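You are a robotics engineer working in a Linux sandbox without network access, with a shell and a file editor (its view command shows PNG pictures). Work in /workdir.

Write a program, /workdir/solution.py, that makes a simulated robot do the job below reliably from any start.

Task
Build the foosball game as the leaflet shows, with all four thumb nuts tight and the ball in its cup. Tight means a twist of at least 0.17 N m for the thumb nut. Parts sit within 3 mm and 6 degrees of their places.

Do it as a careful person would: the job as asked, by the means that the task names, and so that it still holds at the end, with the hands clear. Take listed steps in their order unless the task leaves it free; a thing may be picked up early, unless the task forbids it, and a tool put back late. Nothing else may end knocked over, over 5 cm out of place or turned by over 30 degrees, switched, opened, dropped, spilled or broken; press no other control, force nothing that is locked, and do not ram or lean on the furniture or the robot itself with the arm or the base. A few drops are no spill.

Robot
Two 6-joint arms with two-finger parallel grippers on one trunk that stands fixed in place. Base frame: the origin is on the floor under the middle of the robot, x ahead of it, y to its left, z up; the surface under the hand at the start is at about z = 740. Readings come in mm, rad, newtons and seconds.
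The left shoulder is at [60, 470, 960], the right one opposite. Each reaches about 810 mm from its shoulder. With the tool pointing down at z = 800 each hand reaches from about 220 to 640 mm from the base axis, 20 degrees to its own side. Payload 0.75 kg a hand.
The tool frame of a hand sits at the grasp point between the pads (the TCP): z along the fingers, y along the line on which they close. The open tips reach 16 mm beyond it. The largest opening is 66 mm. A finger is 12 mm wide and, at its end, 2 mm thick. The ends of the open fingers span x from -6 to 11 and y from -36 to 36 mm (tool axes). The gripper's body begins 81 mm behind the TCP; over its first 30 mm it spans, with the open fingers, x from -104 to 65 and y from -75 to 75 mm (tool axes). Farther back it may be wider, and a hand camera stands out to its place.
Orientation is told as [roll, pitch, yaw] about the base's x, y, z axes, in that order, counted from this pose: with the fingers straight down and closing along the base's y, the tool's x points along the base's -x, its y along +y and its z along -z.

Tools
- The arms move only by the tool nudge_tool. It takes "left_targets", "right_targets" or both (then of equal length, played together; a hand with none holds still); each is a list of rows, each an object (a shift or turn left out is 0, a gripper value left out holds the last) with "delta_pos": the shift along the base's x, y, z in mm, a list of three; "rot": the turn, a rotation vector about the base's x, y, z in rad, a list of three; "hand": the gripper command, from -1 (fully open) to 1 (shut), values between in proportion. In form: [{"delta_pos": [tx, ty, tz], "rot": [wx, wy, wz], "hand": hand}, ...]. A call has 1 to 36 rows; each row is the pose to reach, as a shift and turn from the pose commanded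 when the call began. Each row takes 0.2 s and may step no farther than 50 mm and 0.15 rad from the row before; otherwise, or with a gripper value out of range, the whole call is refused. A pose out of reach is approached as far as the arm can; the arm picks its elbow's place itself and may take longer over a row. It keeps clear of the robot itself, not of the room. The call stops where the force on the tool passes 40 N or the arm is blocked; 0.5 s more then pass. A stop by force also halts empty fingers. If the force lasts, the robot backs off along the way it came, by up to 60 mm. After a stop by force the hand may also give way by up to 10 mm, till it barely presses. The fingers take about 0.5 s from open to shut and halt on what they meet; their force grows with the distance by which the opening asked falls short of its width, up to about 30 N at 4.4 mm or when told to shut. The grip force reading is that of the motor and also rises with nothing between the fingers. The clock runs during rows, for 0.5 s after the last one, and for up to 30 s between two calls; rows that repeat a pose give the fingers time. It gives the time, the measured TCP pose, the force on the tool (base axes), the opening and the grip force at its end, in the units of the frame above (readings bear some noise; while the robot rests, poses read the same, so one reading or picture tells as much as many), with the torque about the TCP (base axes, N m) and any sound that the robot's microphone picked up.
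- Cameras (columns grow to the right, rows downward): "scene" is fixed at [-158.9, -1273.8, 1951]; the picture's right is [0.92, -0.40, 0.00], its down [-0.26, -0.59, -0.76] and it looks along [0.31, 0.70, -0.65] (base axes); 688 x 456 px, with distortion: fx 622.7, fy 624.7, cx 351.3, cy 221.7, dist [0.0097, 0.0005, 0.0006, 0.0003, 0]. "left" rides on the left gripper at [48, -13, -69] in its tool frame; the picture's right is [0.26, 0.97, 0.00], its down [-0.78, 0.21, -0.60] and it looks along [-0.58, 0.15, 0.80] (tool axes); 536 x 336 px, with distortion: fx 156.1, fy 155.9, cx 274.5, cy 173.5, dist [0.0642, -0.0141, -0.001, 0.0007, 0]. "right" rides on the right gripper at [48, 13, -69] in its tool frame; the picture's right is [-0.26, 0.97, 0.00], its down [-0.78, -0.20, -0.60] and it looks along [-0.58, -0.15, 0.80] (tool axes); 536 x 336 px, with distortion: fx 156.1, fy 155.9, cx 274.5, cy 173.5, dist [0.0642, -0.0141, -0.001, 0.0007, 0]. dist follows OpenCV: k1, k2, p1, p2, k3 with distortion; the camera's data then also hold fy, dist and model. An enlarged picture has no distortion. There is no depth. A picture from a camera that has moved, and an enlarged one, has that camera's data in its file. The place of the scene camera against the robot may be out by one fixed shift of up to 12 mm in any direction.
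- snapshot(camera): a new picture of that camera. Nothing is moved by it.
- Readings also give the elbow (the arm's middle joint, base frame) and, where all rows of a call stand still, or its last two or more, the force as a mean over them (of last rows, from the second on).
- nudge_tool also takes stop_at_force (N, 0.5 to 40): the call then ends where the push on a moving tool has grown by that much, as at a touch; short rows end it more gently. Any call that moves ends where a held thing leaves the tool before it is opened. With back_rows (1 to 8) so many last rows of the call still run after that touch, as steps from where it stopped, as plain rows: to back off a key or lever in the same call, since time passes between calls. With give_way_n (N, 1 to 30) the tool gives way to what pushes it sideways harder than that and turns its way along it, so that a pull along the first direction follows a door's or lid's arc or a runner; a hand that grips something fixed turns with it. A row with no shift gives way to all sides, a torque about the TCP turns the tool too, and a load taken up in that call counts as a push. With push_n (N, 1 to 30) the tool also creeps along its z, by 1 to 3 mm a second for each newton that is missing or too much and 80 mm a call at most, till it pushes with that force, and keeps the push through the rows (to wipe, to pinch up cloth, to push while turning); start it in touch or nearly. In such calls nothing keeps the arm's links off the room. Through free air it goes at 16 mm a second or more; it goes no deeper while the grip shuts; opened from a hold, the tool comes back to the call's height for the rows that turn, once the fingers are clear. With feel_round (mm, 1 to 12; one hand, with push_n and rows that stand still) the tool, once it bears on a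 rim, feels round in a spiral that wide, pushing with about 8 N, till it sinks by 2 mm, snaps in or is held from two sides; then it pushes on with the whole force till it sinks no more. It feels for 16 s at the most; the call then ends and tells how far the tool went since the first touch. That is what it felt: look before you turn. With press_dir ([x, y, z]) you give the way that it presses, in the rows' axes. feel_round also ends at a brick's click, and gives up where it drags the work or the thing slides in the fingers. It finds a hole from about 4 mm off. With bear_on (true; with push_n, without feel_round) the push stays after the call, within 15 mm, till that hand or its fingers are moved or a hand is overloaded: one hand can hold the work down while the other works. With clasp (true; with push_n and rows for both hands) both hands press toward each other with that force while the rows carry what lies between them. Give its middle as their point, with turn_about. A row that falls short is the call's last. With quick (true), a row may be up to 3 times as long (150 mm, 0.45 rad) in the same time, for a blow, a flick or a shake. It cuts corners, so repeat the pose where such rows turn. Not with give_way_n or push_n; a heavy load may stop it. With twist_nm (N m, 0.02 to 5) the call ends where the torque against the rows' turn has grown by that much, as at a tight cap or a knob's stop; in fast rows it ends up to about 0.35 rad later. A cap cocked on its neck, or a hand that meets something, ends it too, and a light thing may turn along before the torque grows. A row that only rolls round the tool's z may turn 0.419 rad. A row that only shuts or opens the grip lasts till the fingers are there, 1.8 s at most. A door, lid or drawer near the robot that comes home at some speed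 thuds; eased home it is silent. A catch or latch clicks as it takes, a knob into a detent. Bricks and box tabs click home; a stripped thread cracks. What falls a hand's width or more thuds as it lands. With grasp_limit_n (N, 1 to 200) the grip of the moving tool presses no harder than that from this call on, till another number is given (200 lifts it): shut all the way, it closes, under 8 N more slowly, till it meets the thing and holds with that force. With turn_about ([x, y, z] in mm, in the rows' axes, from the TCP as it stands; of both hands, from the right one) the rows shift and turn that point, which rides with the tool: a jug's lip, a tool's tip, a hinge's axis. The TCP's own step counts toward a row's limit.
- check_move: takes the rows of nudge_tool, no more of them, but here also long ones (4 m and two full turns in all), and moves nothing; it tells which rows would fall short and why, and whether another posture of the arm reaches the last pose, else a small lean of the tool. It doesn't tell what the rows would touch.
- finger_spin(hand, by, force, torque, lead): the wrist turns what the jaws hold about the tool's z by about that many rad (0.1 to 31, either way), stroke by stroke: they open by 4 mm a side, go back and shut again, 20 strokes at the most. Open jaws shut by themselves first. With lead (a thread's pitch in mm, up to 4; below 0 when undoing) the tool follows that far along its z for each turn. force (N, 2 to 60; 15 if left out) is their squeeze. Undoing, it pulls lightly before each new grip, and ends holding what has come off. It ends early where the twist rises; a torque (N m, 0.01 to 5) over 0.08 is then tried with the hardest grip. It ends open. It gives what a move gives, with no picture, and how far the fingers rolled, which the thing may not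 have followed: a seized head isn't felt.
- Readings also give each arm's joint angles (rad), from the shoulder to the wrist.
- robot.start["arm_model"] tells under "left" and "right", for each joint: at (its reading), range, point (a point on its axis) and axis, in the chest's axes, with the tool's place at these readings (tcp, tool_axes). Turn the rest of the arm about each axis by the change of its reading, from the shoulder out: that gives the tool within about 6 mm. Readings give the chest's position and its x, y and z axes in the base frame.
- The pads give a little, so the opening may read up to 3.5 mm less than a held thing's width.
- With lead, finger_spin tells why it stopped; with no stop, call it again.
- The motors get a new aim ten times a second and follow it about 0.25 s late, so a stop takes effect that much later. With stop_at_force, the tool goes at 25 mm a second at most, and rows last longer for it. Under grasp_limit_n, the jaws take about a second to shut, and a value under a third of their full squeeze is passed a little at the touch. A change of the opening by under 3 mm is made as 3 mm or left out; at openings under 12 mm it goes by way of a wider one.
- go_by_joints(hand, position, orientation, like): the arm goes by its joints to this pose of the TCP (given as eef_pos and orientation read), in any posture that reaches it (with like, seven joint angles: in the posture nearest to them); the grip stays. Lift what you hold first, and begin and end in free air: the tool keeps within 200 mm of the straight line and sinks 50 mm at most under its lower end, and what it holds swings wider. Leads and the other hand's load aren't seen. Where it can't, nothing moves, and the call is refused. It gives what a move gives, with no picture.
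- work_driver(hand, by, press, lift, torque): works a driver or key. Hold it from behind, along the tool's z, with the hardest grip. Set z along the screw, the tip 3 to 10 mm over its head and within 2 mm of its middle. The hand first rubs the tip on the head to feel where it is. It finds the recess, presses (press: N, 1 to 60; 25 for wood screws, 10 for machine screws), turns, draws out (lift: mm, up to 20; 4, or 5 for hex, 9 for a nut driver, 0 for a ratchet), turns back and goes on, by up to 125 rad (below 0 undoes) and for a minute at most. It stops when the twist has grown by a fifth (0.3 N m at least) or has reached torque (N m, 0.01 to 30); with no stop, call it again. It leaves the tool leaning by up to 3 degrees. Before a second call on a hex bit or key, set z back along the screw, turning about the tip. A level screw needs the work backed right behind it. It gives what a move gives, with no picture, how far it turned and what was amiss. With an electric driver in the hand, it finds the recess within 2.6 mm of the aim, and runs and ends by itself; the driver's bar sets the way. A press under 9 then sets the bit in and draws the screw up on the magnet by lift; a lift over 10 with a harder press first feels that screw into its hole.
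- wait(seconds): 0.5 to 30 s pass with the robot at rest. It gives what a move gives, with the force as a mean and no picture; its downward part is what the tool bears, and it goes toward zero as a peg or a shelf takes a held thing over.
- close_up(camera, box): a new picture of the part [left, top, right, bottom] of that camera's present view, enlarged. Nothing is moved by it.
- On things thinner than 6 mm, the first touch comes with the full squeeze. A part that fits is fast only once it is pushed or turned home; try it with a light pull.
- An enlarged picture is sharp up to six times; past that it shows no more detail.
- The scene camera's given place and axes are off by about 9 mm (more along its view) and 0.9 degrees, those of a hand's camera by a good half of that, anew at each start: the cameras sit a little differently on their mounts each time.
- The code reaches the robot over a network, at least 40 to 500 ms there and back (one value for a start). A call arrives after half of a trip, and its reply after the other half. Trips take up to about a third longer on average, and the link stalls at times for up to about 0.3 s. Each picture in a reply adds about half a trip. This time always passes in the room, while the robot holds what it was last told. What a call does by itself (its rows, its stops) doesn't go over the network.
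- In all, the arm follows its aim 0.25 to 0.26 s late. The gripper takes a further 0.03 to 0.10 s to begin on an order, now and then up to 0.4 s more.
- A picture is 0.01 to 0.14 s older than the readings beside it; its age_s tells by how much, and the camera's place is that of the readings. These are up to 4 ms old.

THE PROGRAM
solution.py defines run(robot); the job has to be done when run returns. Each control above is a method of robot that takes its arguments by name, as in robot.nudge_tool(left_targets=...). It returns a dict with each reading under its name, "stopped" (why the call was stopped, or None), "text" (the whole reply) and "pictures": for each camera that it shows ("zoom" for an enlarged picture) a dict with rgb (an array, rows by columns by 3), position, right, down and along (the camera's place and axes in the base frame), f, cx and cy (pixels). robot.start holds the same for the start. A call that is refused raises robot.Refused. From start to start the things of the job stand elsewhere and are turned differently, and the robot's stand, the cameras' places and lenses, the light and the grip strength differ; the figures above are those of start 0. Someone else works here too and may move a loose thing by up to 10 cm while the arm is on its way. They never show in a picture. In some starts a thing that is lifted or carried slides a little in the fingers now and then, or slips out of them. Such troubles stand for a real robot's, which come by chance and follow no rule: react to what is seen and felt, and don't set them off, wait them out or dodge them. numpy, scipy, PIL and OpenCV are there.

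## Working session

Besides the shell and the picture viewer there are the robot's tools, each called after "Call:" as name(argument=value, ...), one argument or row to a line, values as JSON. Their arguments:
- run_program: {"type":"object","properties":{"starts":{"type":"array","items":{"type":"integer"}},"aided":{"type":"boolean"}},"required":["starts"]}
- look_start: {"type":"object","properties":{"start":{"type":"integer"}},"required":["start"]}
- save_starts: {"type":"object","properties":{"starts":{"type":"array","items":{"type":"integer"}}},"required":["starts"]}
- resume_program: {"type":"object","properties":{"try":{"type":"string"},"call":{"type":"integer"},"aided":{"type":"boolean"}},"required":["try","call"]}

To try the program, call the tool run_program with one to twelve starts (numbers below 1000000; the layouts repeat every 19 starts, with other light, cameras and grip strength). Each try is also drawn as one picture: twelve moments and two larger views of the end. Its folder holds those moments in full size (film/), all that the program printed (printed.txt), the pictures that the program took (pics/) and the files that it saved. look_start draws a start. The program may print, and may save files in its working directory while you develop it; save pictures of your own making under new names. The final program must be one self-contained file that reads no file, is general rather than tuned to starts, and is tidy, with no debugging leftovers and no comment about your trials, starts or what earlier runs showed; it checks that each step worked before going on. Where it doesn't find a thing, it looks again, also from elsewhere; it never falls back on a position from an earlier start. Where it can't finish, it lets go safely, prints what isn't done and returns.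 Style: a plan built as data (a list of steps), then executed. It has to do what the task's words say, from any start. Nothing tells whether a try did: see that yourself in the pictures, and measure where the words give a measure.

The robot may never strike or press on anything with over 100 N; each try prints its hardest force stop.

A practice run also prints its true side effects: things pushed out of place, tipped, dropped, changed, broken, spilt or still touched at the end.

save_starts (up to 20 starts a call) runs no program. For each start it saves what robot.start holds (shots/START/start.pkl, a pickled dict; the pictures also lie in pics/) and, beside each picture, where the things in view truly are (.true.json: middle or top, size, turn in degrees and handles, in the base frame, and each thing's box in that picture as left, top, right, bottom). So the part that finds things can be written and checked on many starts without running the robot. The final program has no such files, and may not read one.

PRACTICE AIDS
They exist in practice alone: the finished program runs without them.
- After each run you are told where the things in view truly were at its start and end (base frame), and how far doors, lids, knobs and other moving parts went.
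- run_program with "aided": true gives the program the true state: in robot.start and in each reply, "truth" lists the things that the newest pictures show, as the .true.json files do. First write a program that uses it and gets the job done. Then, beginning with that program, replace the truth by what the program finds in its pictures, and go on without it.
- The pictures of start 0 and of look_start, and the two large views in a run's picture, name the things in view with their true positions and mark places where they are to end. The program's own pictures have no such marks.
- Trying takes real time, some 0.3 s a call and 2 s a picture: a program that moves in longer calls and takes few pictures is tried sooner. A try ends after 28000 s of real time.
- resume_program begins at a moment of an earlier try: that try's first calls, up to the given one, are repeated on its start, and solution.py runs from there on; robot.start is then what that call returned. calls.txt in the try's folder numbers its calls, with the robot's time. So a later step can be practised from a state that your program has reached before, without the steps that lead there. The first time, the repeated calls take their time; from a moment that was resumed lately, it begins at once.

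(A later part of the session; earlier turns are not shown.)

```bash
cd /workdir && cat src/m_scout.py src/d_kinds.py
```

```text
# ---------------------------------------------------------------- getting about and looking

PARKING = np.array([250.0, 520.0, 1020.0])
OVERVIEWS = ((500, 0), (500, 200), (500, -200), (620, 0), (380, 0))
TILES = (((-20, 0), (-20, 180), (-20, 330), (-20, 480)),
         ((-170, 130), (130, 130), (130, 360), (-170, 360), (-20, 630)))
NOOKS = ([((s * 75, t * 105, 8), (70, 12)) for s in SIDES for t in SIDES] + [((s * 175, 0, 8), (18, 85)) for s in SIDES]
         + [((s * 65, 0, PITCH_LEVEL + 8), (60, 60)) for s in SIDES])


def patch_at(point, half_x, half_y):
    return np.asarray(point, float) + block((-half_x, -half_y, 0), (half_x, half_y, 0))


def near_edge(views, table):
    """The table's edge toward the robot: the innermost long straight edge before all that stands on it."""
    feet = np.vstack([thing.corners() for thing in [table.cabinet] + table.fixtures])
    ys = table.cabinet.pose[1, 3] + np.arange(-440, 441, 20)
    lines = grid(np.arange(STAND_FRONT - 30, 480, 3), np.arange(-0.14, 0.141, 0.014))
    lines = lines[(feet[:, 0] - lines[:, :1] - lines[:, 1:] * feet[:, 1]).min(1) > 14]
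    if not len(lines):
        return feet[:, 0].min(), 0.0
    points = np.stack(np.broadcast_arrays(lines[:, :1] + lines[:, 1:] * ys, ys, TABLE), -1)
    steps, counts = 0.0, 6.0
    for view in views:
        before, after = (view.project(points + EX * side)[0] for side in (-6, 6))
        seen = view.shows(before) & view.shows(after)
        steps = steps + (np.tanh((view.sample(after) - view.sample(before)) / 0.3) * seen[..., None]).sum(1)
        counts = counts + seen.sum(1)
    scores = np.linalg.norm(steps, axis=1) / counts
    middles = lines @ (1, ys.mean())
    inner = middles[scores >= max(0.6 * scores.max(), min(0.25, scores.max()))].max()
    best = np.argmax(scores * (np.abs(middles - inner) < 14))
    record("edge", None, line=lines[best], score=scores[best], top=scores.max())
    return tuple(lines[best]) if scores[best] > 0.2 else (feet[:, 0].min(), 0.0)


def mesh_of(view, place, side):
    """How much fine pattern a view shows on the wide face of a goal at x = 16 * side."""
    face = grid([15.0 * side], np.arange(-18, 18, 0.4), np.arange(12, 34, 0.4))
    shown = view.sample(view.project(apply(place, face))[0].reshape(90, -1, 2))[..., 2]
    return float(np.median(np.abs(cv2.GaussianBlur(shown, (0, 0), 1.0) - cv2.GaussianBlur(shown, (0, 0), 4.0))))


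class Scout:
    """Moves the arms through free air, and keeps the list of what is on the table true by looking.

    Glare can spoil a thing's edges; `leniency` is how much weaker a match than usual is accepted.
    """

    def __init__(self, robot):
        self.arms = [Arm(robot, side) for side in ("left", "right")]
        self.table, self.parked = Table(flat_pose(*OVERVIEWS[0], TABLE)), set()
        self.leniency = 0.0

    def park(self, arm):
        if arm not in self.parked:
            arm.follow(route(arm, pose(PARKING * (1, arm.sign, 1), DOWN), self.table.relief()))
            self.parked.add(arm)

    def go(self, arm, goal, load=None, opening=None):
        """Brings a hand to a pose over all that stands about, once the other hand is out of the way."""
        self.park(self.arms[1 - self.arms.index(arm)])
        self.parked.discard(arm)
        bulk = () if load is None else [apply(load.hold, load.thing.kind.bulk)]
        arm.follow(route(arm, goal, self.table.relief(load and load.thing), *bulk), opening)

    def face(self, points, distance, arms=None, directions=None, blockers=()):
        """Turns a camera on these points, from above unless directions are given; tells whose it is, or None."""
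        target, relief, offers = points.mean(0), self.table.relief(), []
        for arm in arms or self.arms:
            outward = unit((target - arm.link.shoulder) * (1, 1, 0))
            slants = [outward * math.sin(angle * DEG) - EZ * math.cos(angle * DEG) for angle in range(0, 60, 11)]
            cost, tool = viewpoint(arm, points, distance, slants if directions is None else directions, relief, blockers)
            offers.append((cost + 0.17 * (arm in self.parked), arm, tool))
        _, arm, tool = min(offers, key=lambda offer: offer[0])
        if tool is None:
            return None
        self.go(arm, tool, opening=OPEN)
        return arm

    # The cabinet.

    def spot_cabinet(self):
        """Finds the cabinet without knowing where it is."""
        for x, y in [self.table.cabinet.pose[:2, 3], *OVERVIEWS]:
            area = patch_at((x, y, TABLE + 30), 220, 220)
            arm = self.face(area, 400)
            if arm:
                view = arm.look(area)
                quality, place = find(built(tuple(self.table.seated)), [Colours(view)], [], within(area.mean(0), 400), (0,))
                record("spot", view, [(CABINET, place)] * (place is not None), quality=quality)
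                if quality > 0.42:
                    return self.table.move_cabinet(levelled(place, TABLE))
        raise Trouble("the cabinet is not to be seen")

    def sight_cabinet(self, arm, views, shift=3.0):
        """The cabinet's pose as this hand sees it; it may have moved by about `shift`."""
        table = self.table
        doubt = arm.doubt(table.cabinet.pose[:3, 3]) + spread((0, 0, shift / 2.5), (shift, shift, 0))
        found = fit(views, CABINET, table.cabinet.pose, doubt, table.bodies(table.cabinet))
        record("cabinet", views, [(CABINET, found.pose)], share=found.share, count=found.count)
        if found.share < 0.4 - 0.6 * self.leniency or found.count < 30:
            raise Trouble("the cabinet is not where it was")
        table.move_cabinet(levelled(found.pose, TABLE))
        return found.pose

    def anchored(self, views, cabinet):
        """The views that show the cabinet at this pose, moved so that they show it where the table has it."""
        for view in views:
            view.pose = self.table.cabinet.pose @ inverse(cabinet) @ view.pose
        return views

    def locate_cabinet(self):
        """Looks at the cabinet from above, and for it if it has been moved; gives the views."""
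        for shift in (8.0, 15.0):
            arm = self.face(self.table.cabinet.corners(), 290)
            try:
                if arm:
                    views = [arm.look(self.table.cabinet.corners(15))]
                    return self.anchored(views, self.sight_cabinet(arm, views, shift))
            except Trouble:
                pass
            self.spot_cabinet()
        raise Trouble("the cabinet is not to be seen")

    def calibrate(self):
        for _ in range(3):
            self.spot_cabinet()
            calibration = Calibration(self.arms, self.table.cabinet.pose)
            for arm in sorted(self.arms, key=lambda a: a in self.parked):
                self.go(arm, calibration.stance(arm, *STANCES[0]))
                if not calibration.measure(arm):
                    break
            else:
                return self.table.move_cabinet(calibration.cabinet)
        raise Trouble("the cameras could not be calibrated")

    # The loose things.

    def scan(self, tiles):
        """Views of the table on both sides of the cabinet, and wide ones from near it."""
        views, wide = [], []
        for arm in sorted(self.arms, key=lambda a: a in self.parked):
            for x, y in tiles:
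                area = patch_at(self.table.cabinet.pose[:3, 3] + (x, arm.sign * y, 5), 260, 140)
                if self.face(area, 430, [arm]):
                    views.append(arm.look(area))
                    record("tile", views[-1])
                    if y < 200:
                        wide.append(arm.look())
        return views, wide

    def scan_nooks(self):
        """Views of the places in and round the cabinet that its walls hide from most sides."""
        cabinet, views = self.table.cabinet, []
        slants = [turn(EZ * heading * DEG) @ (lean, 0, -1) for lean in (0.25, 0.7) for heading in range(0, 360, 45)]
        for middle, (x, y) in sorted(NOOKS, key=lambda nook: apply(cabinet.pose, nook[0])[1]):
            area = apply(cabinet.pose, middle + grid((-x, 0, x), (-y, 0, y), [0]))
            slants.sort(key=lambda slant: slant @ (area.mean(0) - cabinet.middle))
            arm = self.face(area, 260, directions=slants[:12], blockers=self.table.bodies())
            if arm:
                views.append(arm.look(patch_at(area.mean(0), 120, 120)))
                record("nook", views[-1])
        return views, []

    def survey(self, kinds):
        """Finds a loose thing of each of these kinds, and all that stands about."""
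        table, views, wide, missing, found = self.table, [], [], list(kinds), []
        centre = table.cabinet.pose[:3, 3]
        for tiles in (*TILES, None):
            more, wider = self.scan(tiles) if tiles else self.scan_nooks()
            views, wide = views + more, wide + wider
            if not table.fixtures:
                quality, place = find(LEAFLET, [Colours(view) for view in wide], [table.cabinet.body], within(centre + EX * 300, 330))
                record("found", None, kind=LEAFLET.name, quality=quality, pose=place)
                table.fixtures = [Thing(LEAFLET, place)] if quality > 0.35 else []
            colours = [Colours(view, table.masks()) for view in views]
            for c, thing in itertools.product(colours, table.assembly + found):
                c.claim(*thing.body)
            known = table.bodies(*table.loose) + [thing.body for thing in found]
            for thing in find_all(missing, colours, known, lambda kind: table.odds(kind, centre, 700), 0 if tiles else len(more)):
                found.append(thing)
                missing.remove(thing.kind)
            table.loose = list(found)
            if not missing:
                break
        self.find_boards(colours)
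        if not table.seated:
            table.edge = near_edge(wide, table)
            table.loose = [thing for thing in found if table.bears(thing.middle)]

    def find_boards(self, colours):
        """Finds the rack under the rods and the tray under the other parts.

        Glare on the table can pass for a board, so the rails on their rests give further guesses for the tray.
        """
        table = self.table
        rails = [levelled(place, TABLE) for thing in table.loose if thing.kind is RAIL for place in thing.pose @ RAIL.twins]
        for kind, hints in ((RACK, []), (TRAY, [rail @ pose(-EY * y) for rail in rails for y in RAIL_RESTS if rail[0, 0] > 0.7])):
            hints += [thing.pose for thing in table.fixtures if thing.kind is kind]
            table.fixtures = [thing for thing in table.fixtures if thing.kind is not kind]
            on_it = [t.middle for t in table.loose if (t.kind in RODS.values()) == (kind is RACK)]
            middle, known = np.median(on_it + [hint[:3, 3] for hint in hints] or [table.cabinet.middle], axis=0), table.bodies()
            nearest = sorted(colours, key=lambda c: norm(c.view.eye - middle) - 1e3 * in_sight([c], kind, pose(middle)))[:3]
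            offers = [judge(kind, nearest, hint, spread((0.4, 0.4, 2), (8, 8, 2), hint), known) for hint in hints]
            quality, place = max(offers + [find(kind, colours, known, within(middle, 160))], key=lambda offer: offer[0])
            record("found", None, kind=kind.name, quality=quality, pose=place)
            table.fixtures += [Thing(kind, place)] if quality > 0.25 else []

    def refit(self, views, thing, doubt, weakest=0.0):
        """Fits a thing anew; gives the share of its edges that show, or 0 if the views or the worst of them show too few."""
        found = fit(views, thing.kind.shape, thing.pose, doubt + thing.kind.sway(thing.pose), self.table.bodies(thing))
        record(thing.kind.name, views, [(thing.kind.shape, found.pose)], share=found.share, count=found.count, weakest=found.weakest)
        if found.share < 0.44 - self.leniency or found.weakest < weakest - self.leniency or found.count < 12:
            return 0.0
        thing.pose = found.pose
        return found.share

    def recognise(self, views, thing, radius, sure):
        """Fits a loose thing anew and, unless that is `sure`, looks for it within a radius; tells whether it shows."""
        table, kind, known, eye = self.table, thing.kind, self.table.bodies(thing), views[0].eye
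        colours = [Colours(view, table.masks()) for view in views]
        for c, other in itertools.product(colours, table.assembly + table.loose):
            if other is not thing and other.kind.key == kind.key:
                c.claim(*other.body)
        quality, place = judge(kind, colours, thing.pose, loose_doubt(kind, thing.pose, 6, 5, eye), known)
        quality *= in_sight(colours, kind, place) > 0.7
        record("kept", views, [(kind.shape, place)], kind=kind, quality=quality)
        if quality < sure:
            anew = find(kind, colours, known, table.odds(kind, thing.middle, radius), ALL_LEVELS)
            quality, place = max((quality + 0.03, place), anew, key=lambda offer: offer[0])
            record("refound", views, [(kind.shape, place)], kind=kind, quality=quality)
        if quality < 0.57 - 0.6 * self.leniency:
            return False
        thing.pose = place
        thing.pose = shifted(place, (eye - thing.middle) * table.sunken(thing) / (eye[2] - thing.middle[2]))
        return True

    def inspect(self, thing):
        """Takes two near looks at a loose thing and its neighbours, and looks for it if it has been moved."""
        table, kind = self.table, thing.kind
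        for margin in (35, 150):
            area = thing.corners(margin) * (1, 1, 0) + EZ * thing.middle[2]
            arm = self.face(area, np.clip(110 + 0.7 * kind.shape.reach + 1.3 * margin, 170, 360), blockers=table.bodies(thing))
            if not arm:
                continue
            views = [arm.look(area)]
            self.go(arm, beside(arm, arm.tool, 45, table.relief()))
            views.append(arm.look(area))
            if self.recognise(views, thing, kind.shape.reach + margin, 0.8):
                for other in table.loose:
                    if other is not thing and all(view.shows(view.project(other.corners())[0], 0).all() for view in views):
                        self.recognise(views, other, other.kind.shape.reach + 10, 0.68)
                return self.orient_goal(thing) if kind is GOAL else None
        table.loose.remove(thing)
        table.phantoms.append(thing)
        raise Trouble(f"the {kind.name} is not where it was")

    def orient_goal(self, goal):
        """From above a goal looks the same both ways round: its wide faces tell which one has the net."""
        meshes = {}
        for side in SIDES:
            face = apply(goal.pose, grid([16.0 * side], (-22, 22), (14, 46)))
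            directions = [turn(EZ * aside * DEG) @ goal.pose[:3, :3] @ (-side * math.sin(angle * DEG), 0, -math.cos(angle * DEG))
                          for angle in (42, 32, 55) for aside in (0, -25, 25)]
            arm = self.face(face, 170, directions=directions, blockers=self.table.bodies(goal))
            if arm:
                view = arm.look(goal.corners(12))
                self.refit([view], goal, loose_doubt(GOAL, goal.pose, 2, 2.5, view.eye))
                meshes[side] = mesh_of(view, goal.pose, side)
                record("mesh", view, [goal.body], side=side, mesh=meshes[side])
        if meshes.get(-1, 0.01) > meshes.get(1, 0.01):
            goal.pose = goal.pose @ spins(2)[1]


class Kind:
    """What is known of one sort of thing.

    key: the colour that gives it away. rests: the directions in it that may point up.
    twins: in how many turns about z it is the same. grips: point, closing line, width, cost.
    gates: on its way down to its place, at which height which points must be how well aimed.
    marks: points of which the camera should see one while the thing is held.
    rolls: by how much it may be turned about x when it is put in its place.
    tips: further directions that may point up when it leans on something.
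    leans: from which angles it falls back to its first rest.
    play: how far off along x, y and z it may seem when it is in its place.
    square: it is large and stands level on the table, about square to the robot.
    sure: how well a find from afar has to match to be believed; shadows mimic what is small and black.
    """

    def __init__(self, name, shape, key, count=1, rests=(EZ,), twins=1, grips=(), gates=(), marks=(),
                 rolls=(0,), tips=(), leans=(12, 24), play=2.3, square=False, sure=0.57):
        self.name, self.shape, self.key, self.count, self.square = name, shape, MATERIAL[key], count, square
        self.rests, self.twins, self.play, self.sure = unit(rests), spins(twins), play, sure
        self.grips, self.gates, self.marks, self.tips, self.leans = grips, gates, marks, tips, leans
        self.skin = np.vstack([shape.corners, shape.edges[::4, :3]])
        self.bulk = grid(*(np.linspace(a, b, int((b - a) / 20) + 2) for a, b in zip(shape.low, shape.high)))
        self.rolls = np.array([pose(rotation=turn(EX * roll * DEG)) for roll in rolls])

    def resting(self, up):
        """Its pose on a level at height 0 with this direction up."""
        rotation = swing(up, EZ)
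        return pose(-EZ * (self.shape.corners @ rotation[2]).min(), rotation)

    def settled(self, place):
        """The number of the rest to which it falls when it is let go at this pose, and its pose then."""
        nearness = (place @ self.twins)[:, 2, :3] @ self.rests.T + 0.2 * (np.arange(len(self.rests)) == 0)
        twin, rest = np.unravel_index(nearness.argmax(), nearness.shape)
        rotation = (place @ self.twins[twin])[:3, :3]
        return int(rest), pose(place[:3, 3], swing(rotation @ self.rests[rest], EZ) @ rotation)

    def sway(self, place):
        """The doubt about the pose of a thing that rolls freely about its x."""
        return spread((10 * (len(self.rolls) > 1), 0, 0), 0, place)


class Thing:
    """One thing on the table, at the pose where it was last seen."""

    def __init__(self, kind, place):
        self.kind, self.pose = kind, place

    @property
    def body(self):
        return self.kind.shape, self.pose

    @property
    def middle(self):
        return apply(self.pose, self.kind.shape.middle)

    def corners(self, margin=0.0):
        return apply(self.pose, block(self.kind.shape.low - margin, self.kind.shape.high + margin))


def rod_kind(colour, role):
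    men = (0,) if role == "keeper" else (-34, 34)
    places = (-40, -30, -20, 22) if role == "keeper" else (-14, -5, 5, 14)
    grips = [(EX * x, turn(EX * roll * DEG) @ EY, 7, 0.015 * abs(x + 20)) for x in places for roll in range(0, 180, 15)]
    return Kind(f"{colour} {role} rod", rod_shape(colour, men), colour, rests=(EZ, EY, -EY), grips=grips,
                gates=[(11.3, [(s * 79, 0, 0, 1, 3.0) for s in SIDES] + [(0, 0, 1, 0, 1.5)])],
                rolls=(-30, -15, 0) + ((8,) if role == "keeper" else (15, 30)), play=(5, 4, 4))


def bar_kind(colour):
    grips = [((x, 0, 7), EY, 16, 0.02 * abs(x)) for x in range(-24, 25, 12)] + [((x, 0, 8.6), EY, 16, 0.6) for x in (-18, 0, 18)]
    grips += [((0, 0, 12), EZ, 24.5, 1.0)] + [((s * 47, 0, 5.4), EZ, 10.8, 1.2) for s in SIDES]
    return Kind(f"{colour} score bar", bar_shape(colour), colour, rests=(EZ, EY), twins=2, grips=grips, leans=(34, 40),
                gates=[(9.0, [(s * 43, 0, 1, 1, 1.5) for s in SIDES])])


GOAL = Kind("goal", goal_shape(), "white", 2, (EZ, EY, EX), tips=[unit((s, 0, 0.9)) for s in SIDES],
            grips=[((x, 0, 44), EY, 54, 0.02 * abs(x)) for x in (-8, 0, 5, 9)]
            + [((0, y, 46), EX, 32, 0.5 + 0.02 * abs(y)) for y in (-12, 0, 12)],
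            gates=[(57.0, [(-11, 0, 0, 1, 0.8), (-16, 0, 0, 1, 0.8)]),
                   (8.6, [(16, s * 27, 1, 0, 0.9) for s in SIDES] + [(16, 0, 0, 1, 0.7)])])
RODS = {(colour, role): rod_kind(colour, role) for colour in ("red", "blue") for role in ("keeper", "forward")}
RAIL = Kind("rail", rail_shape(), "rail", 2, (EZ, EY), 2, leans=(40, 46),
            grips=[((x, 0, 7), EY, 18, 0.6 * abs(x / 26) ** 3) for x in range(-39, 40, 13)]
            + [((x, 0, 6), EZ, 12, 0.6 * abs(x / 26) ** 3) for x in (-26, 0, 26)],
            marks=[(s * STUD[0], 0, RAIL_HEIGHT) for s in SIDES],
            gates=[(21.0, [(s * STUD[0], 0, 1, 1, 1.2) for s in SIDES])])
NUT = Kind("thumb nut", nut_shape(), "black", 4, (EZ, (0.74, 0, 0.67), EX, -EZ), 24, sure=0.68,
           grips=[(EZ * 10.4, EY, 24, 0.0), (EZ * 7.5, EY, 24, 2.5)],
           gates=[(3.0, [(0, 0, 1, 1, 0.85)] + [(5 * s, 5 * t, 0, 0, 2) for s in SIDES for t in SIDES])])
BARS = {colour: bar_kind(colour) for colour in ("red", "blue")}
BALL = Kind("ball", Shape([sphere("yellow", (0, 0, 0), BALL_RADIUS)]), "yellow", twins=24, play=5.0,
            grips=[((0, 0, 0), EY, 18, 0.0), ((0, 0, 2.3), EY, 18, 2.0)])
FRAME = Kind("cabinet", CABINET, "pitch")
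LEAFLET = Kind("leaflet", leaflet_shape(), "white", square=True)
TRAY = Kind("tray", tray_shape(), "board", square=True)
RACK = Kind("rack", rack_shape(), "board", square=True)
PARTS = [RAIL, *BARS.values(), *RODS.values(), GOAL, NUT, BALL]
PIN = Kind("pin", Shape([cylinder("steel", EZ * -9, EZ * 0, 2.8), cylinder("wood", EZ * -20, EZ * -9, 30)]), "steel", twins=24,
           grips=[(EZ * z, EY, 5.5, 0.0) for z in (0.3, -1.5)])
PINS = np.array([(s * x, t * y, z) for x, y, z in ((*STUD, STUD_TOP), (141, 43, PIN_TOP)) for s in SIDES for t in SIDES])


# ---------------------------------------------------------------- the plan

class Step:
    """Puts a thing in its seat, given in the cabinet's frame. Steps of one stage may go in any order.

    The thing is let go `above` its seat; a screwed thing is then turned down and tightened.
    """

    def __init__(self, stage, title, kind, seat, above=0.0, screwed=False):
        self.stage, self.title, self.kind, self.above, self.screwed = stage, title, kind, above, screwed
        self.seat = flat_pose(*seat[:3], seat[3] * DEG)
        self.release = shifted(self.seat, EZ * above)


PLAN = [
    Step(1, "goal at the red end", GOAL, (-151.8, 0, POCKET_FLOOR, 180)),
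    Step(1, "goal at the blue end", GOAL, (151.8, 0, POCKET_FLOOR, 0)),
    Step(2, "red keeper rod", RODS["red", "keeper"], (-105, 0, ROD_LEVEL, 90)),
    Step(2, "red forward rod", RODS["red", "forward"], (35, 0, ROD_LEVEL, 90)),
    Step(3, "blue keeper rod", RODS["blue", "keeper"], (105, 0, ROD_LEVEL, -90)),
    Step(3, "blue forward rod", RODS["blue", "forward"], (-35, 0, ROD_LEVEL, -90)),
    Step(4, "rail on the cup's side", RAIL, (0, -STUD[1], WALL_TOP, 0)),
    Step(4, "rail on the plain side", RAIL, (0, STUD[1], WALL_TOP, 0)),
    Step(5, "nut at the red end, cup's side", NUT, (-STUD[0], -STUD[1], RAIL_TOP, 0), above=6.0, screwed=True),
    Step(5, "nut at the blue end, cup's side", NUT, (STUD[0], -STUD[1], RAIL_TOP, 0), above=6.0, screwed=True),
    Step(5, "nut at the red end, plain side", NUT, (-STUD[0], STUD[1], RAIL_TOP, 0), above=6.0, screwed=True),
    Step(5, "nut at the blue end, plain side", NUT, (STUD[0], STUD[1], RAIL_TOP, 0), above=6.0, screwed=True),
    Step(6, "red score bar", BARS["red"], (-141, 0, WALL_TOP, 90)),
    Step(6, "blue score bar", BARS["blue"], (141, 0, WALL_TOP, 90)),
    Step(7, "ball in its cup", BALL, (0, -98.3, 67.0, 0), above=7.0),
]
SLIDING = [step for step in PLAN if step.kind in RODS.values()]


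@functools.lru_cache(maxsize=None)
def built(steps):
    """The cabinet with the things of these steps in their seats, as one kind of thing."""
    solids = [solid.placed(step.seat) for step in steps for solid in step.kind.shape.solids]
    return Kind("cabinet", Shape(CABINET.solids + solids, CABINET.lines), "pitch")
```

```bash
cd /workdir && cat src/h_arm.py; cat dev/lg.sh dev/tr.sh dev/res.sh dev/stub.py
```

```text
# ---------------------------------------------------------------- an arm with its camera

OPEN = 66.0
MIRROR = np.diag([1.0, -1.0, 1.0, 1.0])
DEAD_BAND = np.array([0.12, 0.15, 0.13, 0.17, 0.22, 0.16]) * DEG
DROOP, DRAG = 1.5 * DEG, 0.9 * DEG
ROW_SHIFT, ROW_TURN, CALL_ROWS = 48.0, 0.145, 36
DIP, BASE_GIVE = 7.0, 14.0
WORKING_POSTURE = np.array([0.0, -0.5, 1.0, 0.0, 1.1, 0.0])
ERROR_SIZES = np.r_[[0.3 * DEG] * 3, [1.5] * 3, [2 * DEG] * 6, [1.0 * DEG] * 3, [0.8 * DEG] * 3, [6.0, 6.0, 9.0]]


class Trouble(Exception):
    """Something did not go as planned; the step may be tried again."""


class Arm:
    """Moves one hand in true coordinates.

    The readings are off by `errors`: a twist of the base, six joint offsets, the give of
    three joints under weight, and a twist of the camera on its mount.
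    """

    def __init__(self, robot, side):
        self.robot, self.side, self.sign = robot, side, 1 if side == "left" else -1
        self.link = Linkage(robot.start["arm_model"][side], robot.start["chest position"])
        self.lens = {key: value for key, value in robot.start["pictures"][side].items() if key != "rgb"}
        self.blank = View(robot.start["pictures"][side])
        self.errors, self.error_doubt = np.zeros(len(ERROR_SIZES)), np.diag(ERROR_SIZES ** 2)
        self.slack, self.bias, self.tint = np.zeros(6), np.zeros(6), np.zeros(3)
        self.note(robot.start)
        self.aim = self.halt()
        self.given_mount = inverse(self.link.tool(self.read)) @ self.blank.pose

    def note(self, reply):
        side = self.side
        tool = pose(reply[f"{side}_eef_pos"], Rotation.from_euler("xyz", reply[f"{side}_orientation"]).as_matrix() @ DOWN)
        self.read = self.link.angles(tool) + self.slack
        self.opening, self.reply, self.just_read = float(reply[f"{side}_opening"]), reply, True
        return reply

    # From readings to true poses and back.

    @property
    def base(self):
        shoulder = pose(self.link.shoulder)
        return moved(shoulder, self.errors[:6]) @ inverse(shoulder)

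    @property
    def mount(self):
        return moved(self.given_mount, self.errors[15:])

    def offsets(self, read):
        give = np.zeros(6)
        give[[1, 2, 4]] = self.errors[12:15] * self.link.sag(read)[[1, 2, 4]]
        return self.errors[6:12] + give

    def tool_at(self, read):
        return self.base @ self.link.tool(read + self.offsets(read))

    @property
    def tool(self):
        return self.tool_at(self.read)

    def reading_for(self, tool):
        angles = self.link.angles(inverse(self.base) @ tool)
        return angles - self.offsets(angles - self.errors[6:12])

    def levers(self, read, point):
        """The twist that each error gives to something at this point that rides on the camera."""
        tool, axes, points = self.link.chain(read + self.offsets(read))
        base, tool = self.base, self.base @ tool

        def hinges(directions, through):
            return np.vstack([directions.T, np.cross(directions, point - through).T])

        def slides(directions):
            return np.vstack([np.zeros((3, 3)), directions.T])

        joints = hinges(axes @ base[:3, :3].T, apply(base, points))
        return np.hstack([hinges(np.eye(3), self.link.shoulder), slides(np.eye(3)), joints,
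                          (joints * self.link.sag(read))[:, [1, 2, 4]],
                          hinges(tool[:3, :3].T, (tool @ self.mount)[:3, 3]), slides(tool[:3, :3].T)])

    def doubt(self, point):
        """How far off something at this point may appear in the camera."""
        levers = self.levers(self.read, point)
        return levers @ self.error_doubt @ levers.T + spread(0.3, 1.2, about=self.tool[:3, 3] - point)

    # Pictures.

    def fingers(self, shape=FINGER_SHADOW):
        return [(shape, flip @ pose(EY * self.opening / 2)) for flip in (np.eye(4), MIRROR)]

    def look(self, points=None):
        """A view from the hand's camera, enlarged on these points."""
        if points is None:
            picture = self.robot.snapshot(camera=self.side)["pictures"][self.side]
        else:
            picture = self.robot.close_up(camera=self.side, box=self.frame(points))["pictures"]["zoom"]
        view = View(picture)
        read = self.link.angles(view.pose @ inverse(self.given_mount))
        if self.just_read:
            self.slack = self.slack + read - self.read
        self.read, self.just_read = read, False
        view.read, view.pose, view.tint = read, self.tool @ self.mount, self.tint
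        view.fingers = [(shape, inverse(self.mount) @ place) for shape, place in self.fingers()]
        return view

    def frame(self, points):
        """The box of the camera's picture that holds these points."""
        size = self.blank.size
        local = apply(inverse(self.tool @ self.mount), points)
        flat = np.clip(local[:, :2] / np.maximum(local[:, 2:], 15), -1.8, 1.8)
        squares = np.minimum((flat ** 2).sum(1, keepdims=True), 3)
        k1, k2 = np.asarray(self.lens.get("dist", (0, 0)))[:2]
        pixels = np.clip(flat * (1 + k1 * squares + k2 * squares ** 2) * self.blank.f + self.blank.centre, 0, size)
        low, high = pixels.min(0), pixels.max(0)
        half = size / 2 * np.clip(((high - low + 8) / size).max(), 1 / 6, 0.98)
        middle = np.clip((low + high) / 2, half, size - half)
        return [float(v) for v in (*(middle - half), *(middle + half))]

    # Moves.

    def lead(self, read, way):
        """How far the command has to run ahead of joints that move this way."""
        sag = self.link.sag(read)
        return way * (DEAD_BAND + DRAG * np.abs(sag)) - DROOP * sag + self.bias

    def halt(self):
        """What the robot commands at the start and after a stop: the pose it is in, with its weight made up for."""
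        return self.read - DROOP * self.link.sag(self.read)

    def learn(self, miss):
        self.bias = np.clip(self.bias - miss, -3 * DEG, 3 * DEG)

    def follow(self, path, opening=None, free=True, **options):
        """Leads the joints through these readings. In free air, what they miss corrects later commands."""
        track = np.vstack([self.read, path])
        ways = np.clip((track[1:] - track[np.maximum(np.arange(len(path)) - 2, 0)]) / (0.04 * DEG), -1, 1)
        self.command([read + self.lead(read, way) for read, way in zip(path, ways)], opening, **options)
        if free:
            self.learn(np.where(np.abs(ways[-1]) == 1, 0.4, 0) * (self.read - path[-1]))

    def rows(self, before, after):
        """Aims from one to another, in steps that are short enough for a row each."""
        step = difference(self.link.tool(after), self.link.tool(before))
        count = math.ceil(max(norm(step[:3]) / ROW_TURN, norm(step[3:]) / ROW_SHIFT))
        if count <= 1:
            return [after]
        marks = np.linspace(before, after, count + 1)
        return [row for pair in zip(marks, marks[1:]) for row in self.rows(*pair)]

    def nudge(self, targets, **options):
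        try:
            return self.note(self.robot.nudge_tool(**{f"{self.side}_targets": targets}, **options))
        except self.robot.Refused as refusal:
            raise Trouble(f"a move of the {self.side} arm was refused: {refusal}") from refusal

    def command(self, aims, opening=None, **options):
        rows = [row for pair in zip([self.aim] + aims, aims) for row in self.rows(*pair)]
        for first in range(0, len(rows), CALL_ROWS):
            chunk, origin = rows[first:first + CALL_ROWS], self.link.tool(self.aim)
            steps = [difference(self.link.tool(aim), origin) for aim in chunk]
            targets = [{"delta_pos": step[3:].tolist(), "rot": step[:3].tolist()} for step in steps]
            if opening is not None:
                targets[0]["hand"] = float(np.clip(1 - 2 * opening / OPEN, -1, 1))
            reply = self.nudge(targets, **options)
            self.aim = chunk[-1].copy()
            if reply["stopped"]:
                self.aim = self.halt()
                raise Trouble(f"the {self.side} arm was stopped: {reply['stopped']}")

    def line(self, start, end, step=40.0):
        """Readings along a straight line between two tool poses."""
        twist = difference(end, start)
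        count = int(max(norm(twist[3:]) / step, norm(twist[:3]) / min(0.13, step * 0.01))) + 1
        return [self.reading_for(moved(start, twist * (k + 1) / count)) for k in range(count)]

    def arc(self, start, end):
        """Readings along the way on which all joints turn evenly between two tool poses."""
        a, b = self.reading_for(start), self.reading_for(end)
        marks = [self.link.tool(a + (b - a) * share) for share in np.linspace(0, 1, 9)]
        steps = np.array([difference(p, q) for p, q in zip(marks[1:], marks)])
        count = int(8 * max(np.linalg.norm(steps[:, :3], axis=1).max() / 0.135,
                            np.linalg.norm(steps[:, 3:], axis=1).max() / 42)) + 1
        return [a + (b - a) * (k + 1) / count for k in range(count)]

    def glide(self, tool, step=40.0, **options):
        self.follow(self.line(self.tool, tool, step), **options)

    def grip(self, opening, **options):
        self.command([self.aim], opening, **options)

    def sweep(self, tool, **options):
        self.follow(self.arc(self.tool, tool), **options)

    def relax(self):
        """Takes the strain out of the joints, so that the hand won't spring when it lets go."""
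        self.command([self.read + self.lead(self.read, 0)])

    def slope(self, tool, way):
        """How the readings change for each mm that the hand goes this way from a pose."""
        return (self.reading_for(tool) - self.reading_for(shifted(tool, -5 * way))) / 5

    def dip(self, tool, way=-EZ):
        """Backs off and comes to a pose along `way`, with every joint from the same side each time.

        Friction then repeats itself, so what one dip misses corrects the next.
        """
        if norm(tool[:3, 3] - self.tool[:3, 3]) > 40 or turns_from(tool, self.tool) > 20 * DEG:
            raise Trouble(f"the {self.side} hand is not near its aim")
        goal, slope = self.reading_for(tool), self.slope(tool, way)
        side = np.where(slope > -0.01 * DEG, 1.0, -1.0)
        slant = side * np.maximum(np.abs(slope), 0.045 * DEG)
        back = DIP + (self.tool[:3, 3] - tool[:3, 3]) @ way
        stages = [(read, -side * (np.abs(slope) > 0.01 * DEG))
                  for read in self.line(self.tool, shifted(self.tool, -way * back), 8) * int(back > 0)]
        stages += [(goal - slant * DIP, -side)] * 2 + [(goal - slant * left, side) for left in (4.5, 2.5, 0.9, 0)]
        self.command([read + self.lead(read, ways) for read, ways in stages])
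        record("dipped", None, miss=difference(self.tool, tool), joints=(self.read - goal) / DEG * [DEG, DEG, DEG, 1, 1, 1], side=side.astype(int).tolist(), bias=self.bias / DEG * [DEG, DEG, DEG, 1, 1, 1])
        miss = norm(self.tool[:3, 3] - tool[:3, 3])
        self.learn(np.interp(miss, (1.5, 4, 7, 20), (0.4, 0.75, 0.75, 0.25)) * (self.read - goal))

    def sink(self, depth, way=-EZ, step=1.7):
        """Goes on after a dip, or with a negative depth comes back, without looking at the readings."""
        origin = self.link.tool(self.aim)
        way = way @ self.base[:3, :3]
        depths = np.linspace(0, depth, math.ceil(abs(depth) / step) + 1)[1:]
        self.command([self.link.angles(shifted(origin, way * d)) for d in depths])

    def haul(self, tool):
        """Drags something along a line in short stages; each makes up for part of what the joints gave before."""
        path = self.line(self.tool, tool, 9)
        strain = np.zeros(6)
        strain[0] = BASE_GIVE * (path[-1] - self.read)[0] / max(norm((tool - self.tool)[:3, 3]), 5)
        for count, read in enumerate(path + [path[-1]] * 3):
            aim = read + self.lead(read, np.clip((read - self.read) / (0.4 * DEG), -1, 1)) + strain
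            self.command([(self.aim + aim) / 2, aim])
            record("hauled", None, miss=difference(self.tool, self.tool_at(read)), strain=strain / DEG * [DEG, DEG, DEG, 1, 1, 1], opening=self.opening)
            strain += 0.45 * (read - self.read)
            if count >= len(path) - 1 and norm((tool - self.tool)[:3, 3]) < 5:
                break

    def roll(self, angle, step, sink=0.0, **options):
        """Turns the wrist alone, in rows of `step`, while the hand sinks a little."""
        origin, count, targets = self.link.tool(self.aim), math.ceil(abs(angle) / step), []
        for share in np.arange(1, count + 1) / count:
            end = shifted(origin @ flat_pose(0, 0, 0, angle * share), -EZ * sink * share)
            change = difference(end, origin)
            targets.append({"delta_pos": change[3:].tolist(), "rot": change[:3].tolist()})
        reply = self.nudge(targets, **options)
        self.aim = self.halt() if reply["stopped"] else self.link.angles(end)
        return reply

    # Reach.

    def room(self, tools):
        """How well one pose or an array of them can be reached, roughly in mm to spare."""
        return self.link.room(self.link.angles(inverse(self.base) @ tools) - self.offsets(WORKING_POSTURE))

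    def within_reach(self, tool, pull=0.0):
        """The pose, drawn toward the shoulder by `pull` and as much more as its reach needs."""
        inward = unit((self.link.shoulder - self.link.wrist(tool)) * [1, 1, 0])
        while norm(self.link.wrist(shifted(tool, inward * pull)) - self.link.shoulder) > self.link.longest and pull < 400:
            pull += 2
        return shifted(tool, inward * pull)
#!/bin/bash
# lg.sh RUN [from] [to] : compact log
d=/workdir/runs/$1
awk -v a=${2:-0} -v b=${3:-99999} '{c=substr($1,2)+0; if(c>=a&&c<=b)print}' $d/log.txt | grep -v ' cabinet share=0.[789]' | grep -v "${SKIP:-dipped}" | sed 's/at=//; s/count=[0-9.]* //; s/stopped in row.*grew.*one/TWIST/; s/quality=/q=/; s/share=/s=/; s/kind=//; s/  */ /g; s/-0\. /0 /g' | cut -c1-${W:-170}
#!/bin/bash
# tr.sh RUN [lines before] [first] [last]: the lines before each trouble
d=/workdir/runs/$1
grep -v "${SKIP:-dipped\|hauled\|kept\|CHECKP}" $d/log.txt | sed 's/at=//; s/count=[0-9.]* //; s/stopped in row.*grew.*/TWIST/; s/quality=/q=/; s/share=/s=/; s/kind=//; s/  */ /g; s/-0\. /0 /g; s/ t[0-9]* / /; s/text=//' | cut -c1-${W:-140} | awk -v B=${2:-5} -v F=${3:-1} -v L=${4:-99} '{buf[NR]=$0} / trouble /{n++; if(n>=F&&n<=L){for(i=(NR-B>last?NR-B:last+1);i<=NR;i++)print buf[i]; print "--"}; last=NR}'
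#!/bin/bash
# res.sh RUN CALL [max troubles]: solution.py resumes from a checkpoint
cat > /workdir/solution.py <<X
import sys; sys.path.insert(0,'/workdir/dev')
import harness as H, builtins
H.F.print=lambda t: builtins.print(t.replace('; the commanded pose is now the measured one','').replace('stopped in row','row')[:110])
def hook(tag,x):
    if tag=='trouble':
        hook.n=getattr(hook,'n',0)+1
        if hook.n>=${3:-6}: raise H.Stop()
    if tag=='checkpoint' and len(x.done)>=${4:-99}: raise H.Stop()
def run(robot): H.main(robot,resume=('$1',$2),hook=hook)
X
import sys; sys.path.insert(0,'/workdir/dev')
import harness as H, builtins
H.F.print=lambda t: builtins.print(t.replace('; the commanded pose is now the measured one','').replace('stopped in row','row')[:110])
def hook(tag,x):
    if tag=='trouble':
        hook.n=getattr(hook,'n',0)+1
        if hook.n>=12: raise H.Stop()
def run(robot): H.main(robot,hook=hook)
```

```bash
cd /workdir && cat runs/048_start21/printed.txt | head -30; dev/tr.sh 048_start21 5
```

```text
rail on the cup's side: the right arm was stopped: row 5 (right hand): the held thing left the tool
nut at the red end, plain side: the thumb nut is not where it was
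nut at the red end, plain side: the right arm was stopped: row 4 (right hand): the force on the tool passed it
nut at the blue end, plain side: the thumb nut is not in its seat
nut at the blue end, plain side: the thumb nut is not where it was
nut at the blue end, plain side: no hand can bring a thumb nut to its seat
nut at the blue end, plain side: no hand can bring a thumb nut to its seat
nut at the blue end, plain side: no hand can bring a thumb nut to its seat
nut at the blue end, plain side: no hand can bring a thumb nut to its seat
nut at the blue end, plain side: no hand can bring a thumb nut to its seat
nut at the blue end, plain side: no hand can bring a thumb nut to its seat
nut at the blue end, plain side: no hand can bring a thumb nut to its seat
stopped
done 11
calls 1472 t 2160 cpu 331
c655 leg arm=right cost=0.92 last=True start=(434.3,-175.9,773.6|-7 t4) end=(294.9,36.5,840.5|-98 t0)
c660 #179 rail s=0.72 weakest=0.50 (410.4,-173.3,754.4|-7 t3)
c663 close in miss=[-0.9 1.03 1.12]
c665 shut opening=17.00 miss=[ 0.17 -0.17 -0.15 -1.04 -1.73 0.78]
c666 reply stopped=stopped in row 5 (right hand): the held thing left the tool; the commanded pose is now the measured one sound=None
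c666 trouble the right arm was stopped: stopped in row 5 (right hand): the held thing left the tool; the commanded pose is now the measured 
--
c1063 reviewed blue forward rod s=0.73 shows=True
c1063 reviewed rail s=0.79 shows=True
c1063 reviewed rail s=0.83 shows=True
c1067 #293 refound thumb nut q=0.37 (370.7,-186.0,765.5|89 t87)
c1071 #295 refound thumb nut q=0.27 (349.0,-154.0,844.9|-69 t79)
c1071 trouble the thumb nut is not where it was
--
c1138 #313 refound thumb nut q=0.030 (286.2,-406.7,762.3|-45 t72)
c1138 leg arm=right cost=0.14 last=True start=(286.8,-495.2,759.1|57 t5) end=(440.3,-43.4,858.7|-74 t9)
c1142 #314 thumb nut s=0.69 weakest=0.69 (286.6,-496.0,737.1|74 t1)
c1145 close in miss=[-0.67 0.11 0.1 ]
c1146 reply stopped=stopped in row 4 (right hand): the force on the tool passed its limit at 52 N (the readings are from after the stop); th
c1146 trouble the right arm was stopped: stopped in row 4 (right hand): the force on the tool passed its limit at 52 N (the readings are fro
--
c1342 seen height=-1.76 offset=[-0.98 -1.06 0 ]
c1349 #376 cabinet s=0.76 (362.2,-114.9,739.6|-89 t0)
c1352 #377 cabinet s=0.84 (362.2,-115.7,739.7|-89 t0)
c1352 #378 thumb nut s=0.079 weakest=0.067 (442.9,-184.4,839.4|166 t1)
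c1352 seated miss=[[0.0, 0.0, 0.0], [0.0, 0.0, 0.0]]
c1352 trouble the thumb nut is not in its seat
--
c1365 reviewed blue forward rod s=0.74 shows=True
c1365 reviewed rail s=0.78 shows=True
c1365 reviewed rail s=0.45 shows=True
c1369 #385 refound thumb nut q=0.22 (438.1,-225.1,817.5|109 t88)
c1373 #387 refound thumb nut q=0.24 (411.8,-227.9,812.8|-179 t61)
c1373 trouble the thumb nut is not where it was
--
c1402 reviewed blue keeper rod s=0.73 shows=True
c1402 reviewed blue forward rod s=0.73 shows=True
c1402 reviewed rail s=0.78 shows=True
c1402 reviewed rail s=0.51 shows=True
c1406 #399 refound thumb nut q=0.65 (719.0,-425.0,751.8|115 t89)
c1406 trouble no hand can bring a thumb nut to its seat
--
c1413 reviewed blue keeper rod s=0.74 shows=True
c1413 reviewed blue forward rod s=0.74 shows=True
c1413 reviewed rail s=0.79 shows=True
c1413 reviewed rail s=0.63 shows=True
c1417 #403 refound thumb nut q=0.77 (719.2,-425.0,751.0|115 t89)
c1417 trouble no hand can bring a thumb nut to its seat
--
c1424 reviewed blue keeper rod s=0.72 shows=True
c1424 reviewed blue forward rod s=0.75 shows=True
c1424 reviewed rail s=0.78 shows=True
c1424 reviewed rail s=0.62 shows=True
c1428 #407 refound thumb nut q=0.77 (718.8,-424.9,751.7|96 t89)
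c1428 trouble no hand can bring a thumb nut to its seat
--
c1435 reviewed blue keeper rod s=0.73 shows=True
c1435 reviewed blue forward rod s=0.75 shows=True
c1435 reviewed rail s=0.79 shows=True
c1435 reviewed rail s=0.63 shows=True
c1439 #411 refound thumb nut q=0.77 (719.3,-425.0,750.7|149 t89)
c1439 trouble no hand can bring a thumb nut to its seat
--
c1446 reviewed blue keeper rod s=0.74 shows=True
c1446 reviewed blue forward rod s=0.74 shows=True
c1446 reviewed rail s=0.78 shows=True
c1446 reviewed rail s=0.59 shows=True
c1450 #415 refound thumb nut q=0.75 (719.1,-425.1,750.6|137 t88)
c1450 trouble no hand can bring a thumb nut to its seat
--
c1457 reviewed blue keeper rod s=0.74 shows=True
c1457 reviewed blue forward rod s=0.72 shows=True
c1457 reviewed rail s=0.78 shows=True
c1457 reviewed rail s=0.58 shows=True
c1461 #419 refound thumb nut q=0.75 (718.9,-425.1,751.5|148 t89)
c1461 trouble no hand can bring a thumb nut to its seat
--
c1468 reviewed blue keeper rod s=0.74 shows=True
c1468 reviewed blue forward rod s=0.74 shows=True
c1468 reviewed rail s=0.78 shows=True
c1468 reviewed rail s=0.66 shows=True
c1472 #423 refound thumb nut q=0.73 (719.0,-425.2,751.9|101 t89)
c1472 trouble no hand can bring a thumb nut to its seat
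--
```

```bash
cd /workdir && cat runs/048_start28/printed.txt | head -30; dev/tr.sh 048_start28 5 1 9
```

```text
rail on the plain side: the right arm was stopped: row 9 (right hand): the held thing left the tool
rail on the plain side: the right arm was stopped: row 5 (right hand): the held thing left the tool
rail on the plain side: the rail is not as it was
rail on the plain side: the rail is not as it was
rail on the plain side: the rail is not as it was
rail on the plain side: the rail is not as it was
rail on the plain side: the rail is not as it was
rail on the plain side: the rail is not as it was
nut at the red end, plain side: the thumb nut would not go in
left: []
done 15
calls 2068 t 3204 cpu 774
c672 #206 rail s=0.84 weakest=0.78 (487.3,-241.8,755.0|-4 t7)
c675 close in miss=[-0.75 0.27 -0.39]
c677 shut opening=17.00 miss=[ 0.13 -0.08 0.24 1.54 -0.01 0.52]
c680 #207 rail s=0.89 weakest=0.89 (488.0,-242.0,783.3|176 t6)
c681 reply stopped=stopped in row 9 (right hand): the held thing left the tool; the commanded pose is now the measured one sound=None
c681 trouble the right arm was stopped: stopped in row 9 (right hand): the held thing left the tool; the commanded pose is now the measured 
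--
c748 #219 rail s=0.53 weakest=0.49 (490.4,-207.2,743.2|8 t3)
c751 close in miss=[0.49 2.02 0.85]
c752 close in miss=[0.41 0.79 0.29]
c754 shut opening=17.00 miss=[ 0.26 0.09 -0.16 0.94 -0.78 1.89]
c755 reply stopped=stopped in row 5 (right hand): the held thing left the tool; the commanded pose is now the measured one sound=None
c755 trouble the right arm was stopped: stopped in row 5 (right hand): the held thing left the tool; the commanded pose is now the measured 
--
c762 reviewed blue keeper rod s=0.68 shows=True
c762 reviewed rail s=0.88 shows=True
c766 #223 refound rail q=0.69 (487.0,-204.6,758.4|-175 t6)
c766 leg arm=right cost=4.12 last=True start=(457.0,-205.6,777.2|-171 t34) end=(504.8,-5.8,839.9|-92 t36)
c771 #226 rail s=0.43 weakest=0.13 (488.3,-199.6,749.7|-175 t7)
c771 trouble the rail is not as it was
--
c778 reviewed blue keeper rod s=0.71 shows=True
c778 reviewed rail s=0.87 shows=True
c782 #230 refound rail q=0.70 (482.5,-205.1,762.7|-175 t4)
c782 leg arm=right cost=4.60 last=True start=(452.0,-206.4,780.7|-172 t36) end=(504.7,-5.6,839.9|-92 t36)
c787 #232 rail s=0.28 weakest=0.073 (480.3,-200.3,753.2|-175 t5)
c787 trouble the rail is not as it was
--
c794 reviewed blue keeper rod s=0.69 shows=True
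c794 reviewed rail s=0.87 shows=True
c798 #236 refound rail q=0.69 (482.5,-205.1,761.2|-175 t4)
c798 leg arm=right cost=4.62 last=True start=(452.0,-206.5,779.1|-172 t36) end=(504.6,-5.6,839.9|-92 t36)
c803 #239 rail s=0.28 weakest=0.066 (483.8,-199.7,757.0|-175 t4)
c803 trouble the rail is not as it was
--
c810 reviewed blue keeper rod s=0.70 shows=True
c810 reviewed rail s=0.87 shows=True
c814 #243 refound rail q=0.71 (481.5,-205.0,764.9|-175 t4)
c814 leg arm=right cost=4.60 last=True start=(451.0,-206.4,782.9|-172 t36) end=(504.7,-5.6,839.9|-92 t36)
c819 #245 rail s=0.29 weakest=0.048 (490.2,-199.4,751.8|-175 t5)
c819 trouble the rail is not as it was
--
c826 reviewed blue keeper rod s=0.69 shows=True
c826 reviewed rail s=0.86 shows=True
c830 #249 refound rail q=0.70 (459.6,-206.6,761.2|5 t3)
c830 leg arm=right cost=4.69 last=True start=(428.8,-208.3,778.7|-173 t37) end=(504.7,-5.7,839.9|-92 t36)
c835 #251 rail s=0.25 weakest=0.16 (458.5,-202.3,756.8|5 t4)
c835 trouble the rail is not as it was
--
c842 reviewed blue keeper rod s=0.69 shows=True
c842 reviewed rail s=0.87 shows=True
c846 #255 refound rail q=0.69 (473.6,-206.0,764.5|5 t5)
c846 leg arm=right cost=4.76 last=True start=(442.7,-207.1,781.7|-171 t37) end=(504.9,-5.7,839.9|-92 t36)
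c851 #257 rail s=0.25 weakest=0.064 (478.8,-200.3,752.9|5 t6)
c851 trouble the rail is not as it was
--
c1693 dip aim=[-0.28 2.06 0.01] tried=[-0.29 1.62 0.01] height=1.33
c1694 peck height=-1.23 offset=[1.09 2.13 0.01]
c1696 #470 thumb nut s=0.81 weakest=0.82 (498.0,113.0,844.1|54 t1)
c1696 #471 cabinet s=0.72 (512.3,8.7,740.6|-36 t0)
c1696 seen height=-0.51 offset=[0.67 2.34 0.01]
c1696 trouble the thumb nut would not go in
--
```

```bash
cd /workdir && cat dev/show.py; python3 dev/show.py 048_start28 219,223,226,232 0.7; ls runs/048_start28 | head -20
```

```text
"""show.py RUN ids [scale]: draws recorded fits"""
import sys,glob; sys.path.insert(0,'/workdir/dev')
from harness import *
globals().update({k:v for k,v in F.__dict__.items() if not k.startswith('__')})
exec(open('/workdir/dev/draw.py').read())
def folder(run): return '/workdir/runs/'+run
def get(run,i):
    d=folder(run); r=undump(f'{d}/rec/i/{i}.pkl'); vs=[]
    for x in r['views']:
        A=x['pose'][:3,:3]; v=View(dict(rgb=cv2.imread(f"{d}/rec/{x['file']}")[...,::-1].copy(),f=x['f'],cx=x['centre'][0],cy=x['centre'][1],right=A[:,0],down=A[:,1],along=A[:,2],position=x['pose'][:3,3]))
        v.fingers,v.tint=x['fingers'],x['tint']; vs.append(v)
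    r['views']=vs; return r
if __name__=='__main__':
    ims=[];labels=[]
    for a in sys.argv[2].split(','):
        run=sys.argv[1]
        if ':' in a: run,a=a.split(':')
        only=a.endswith('n'); plain=a.endswith('p'); a=a.rstrip('np')
        for i in range(int(a.split('-')[0]),int(a.split('-')[-1])+1):
            r=get(run,i)
            for v in r['views'][:1 if only else 9]:
                ims.append(draw(v,[] if plain else r['bodies'])); labels.append('%d %s '%(i,r['tag'])+' '.join(fmt(x) for x in r['info'].values()))
    sc=float(sys.argv[3]) if len(sys.argv)>3 else 0.75
    mont(ims,cols=max(1,min(len(ims),int(1650/536/sc))),scale=sc,labels=labels)
calls.txt
ck101.pkl
ck1074.pkl
ck1298.pkl
ck1451.pkl
ck1864.pkl
ck1927.pkl
ck1969.pkl
ck2008.pkl
ck369.pkl
ck455.pkl
ck495.pkl
ck535.pkl
ck576.pkl
ck617.pkl
ck661.pkl
ck944.pkl
film
film.png
log.txt
```

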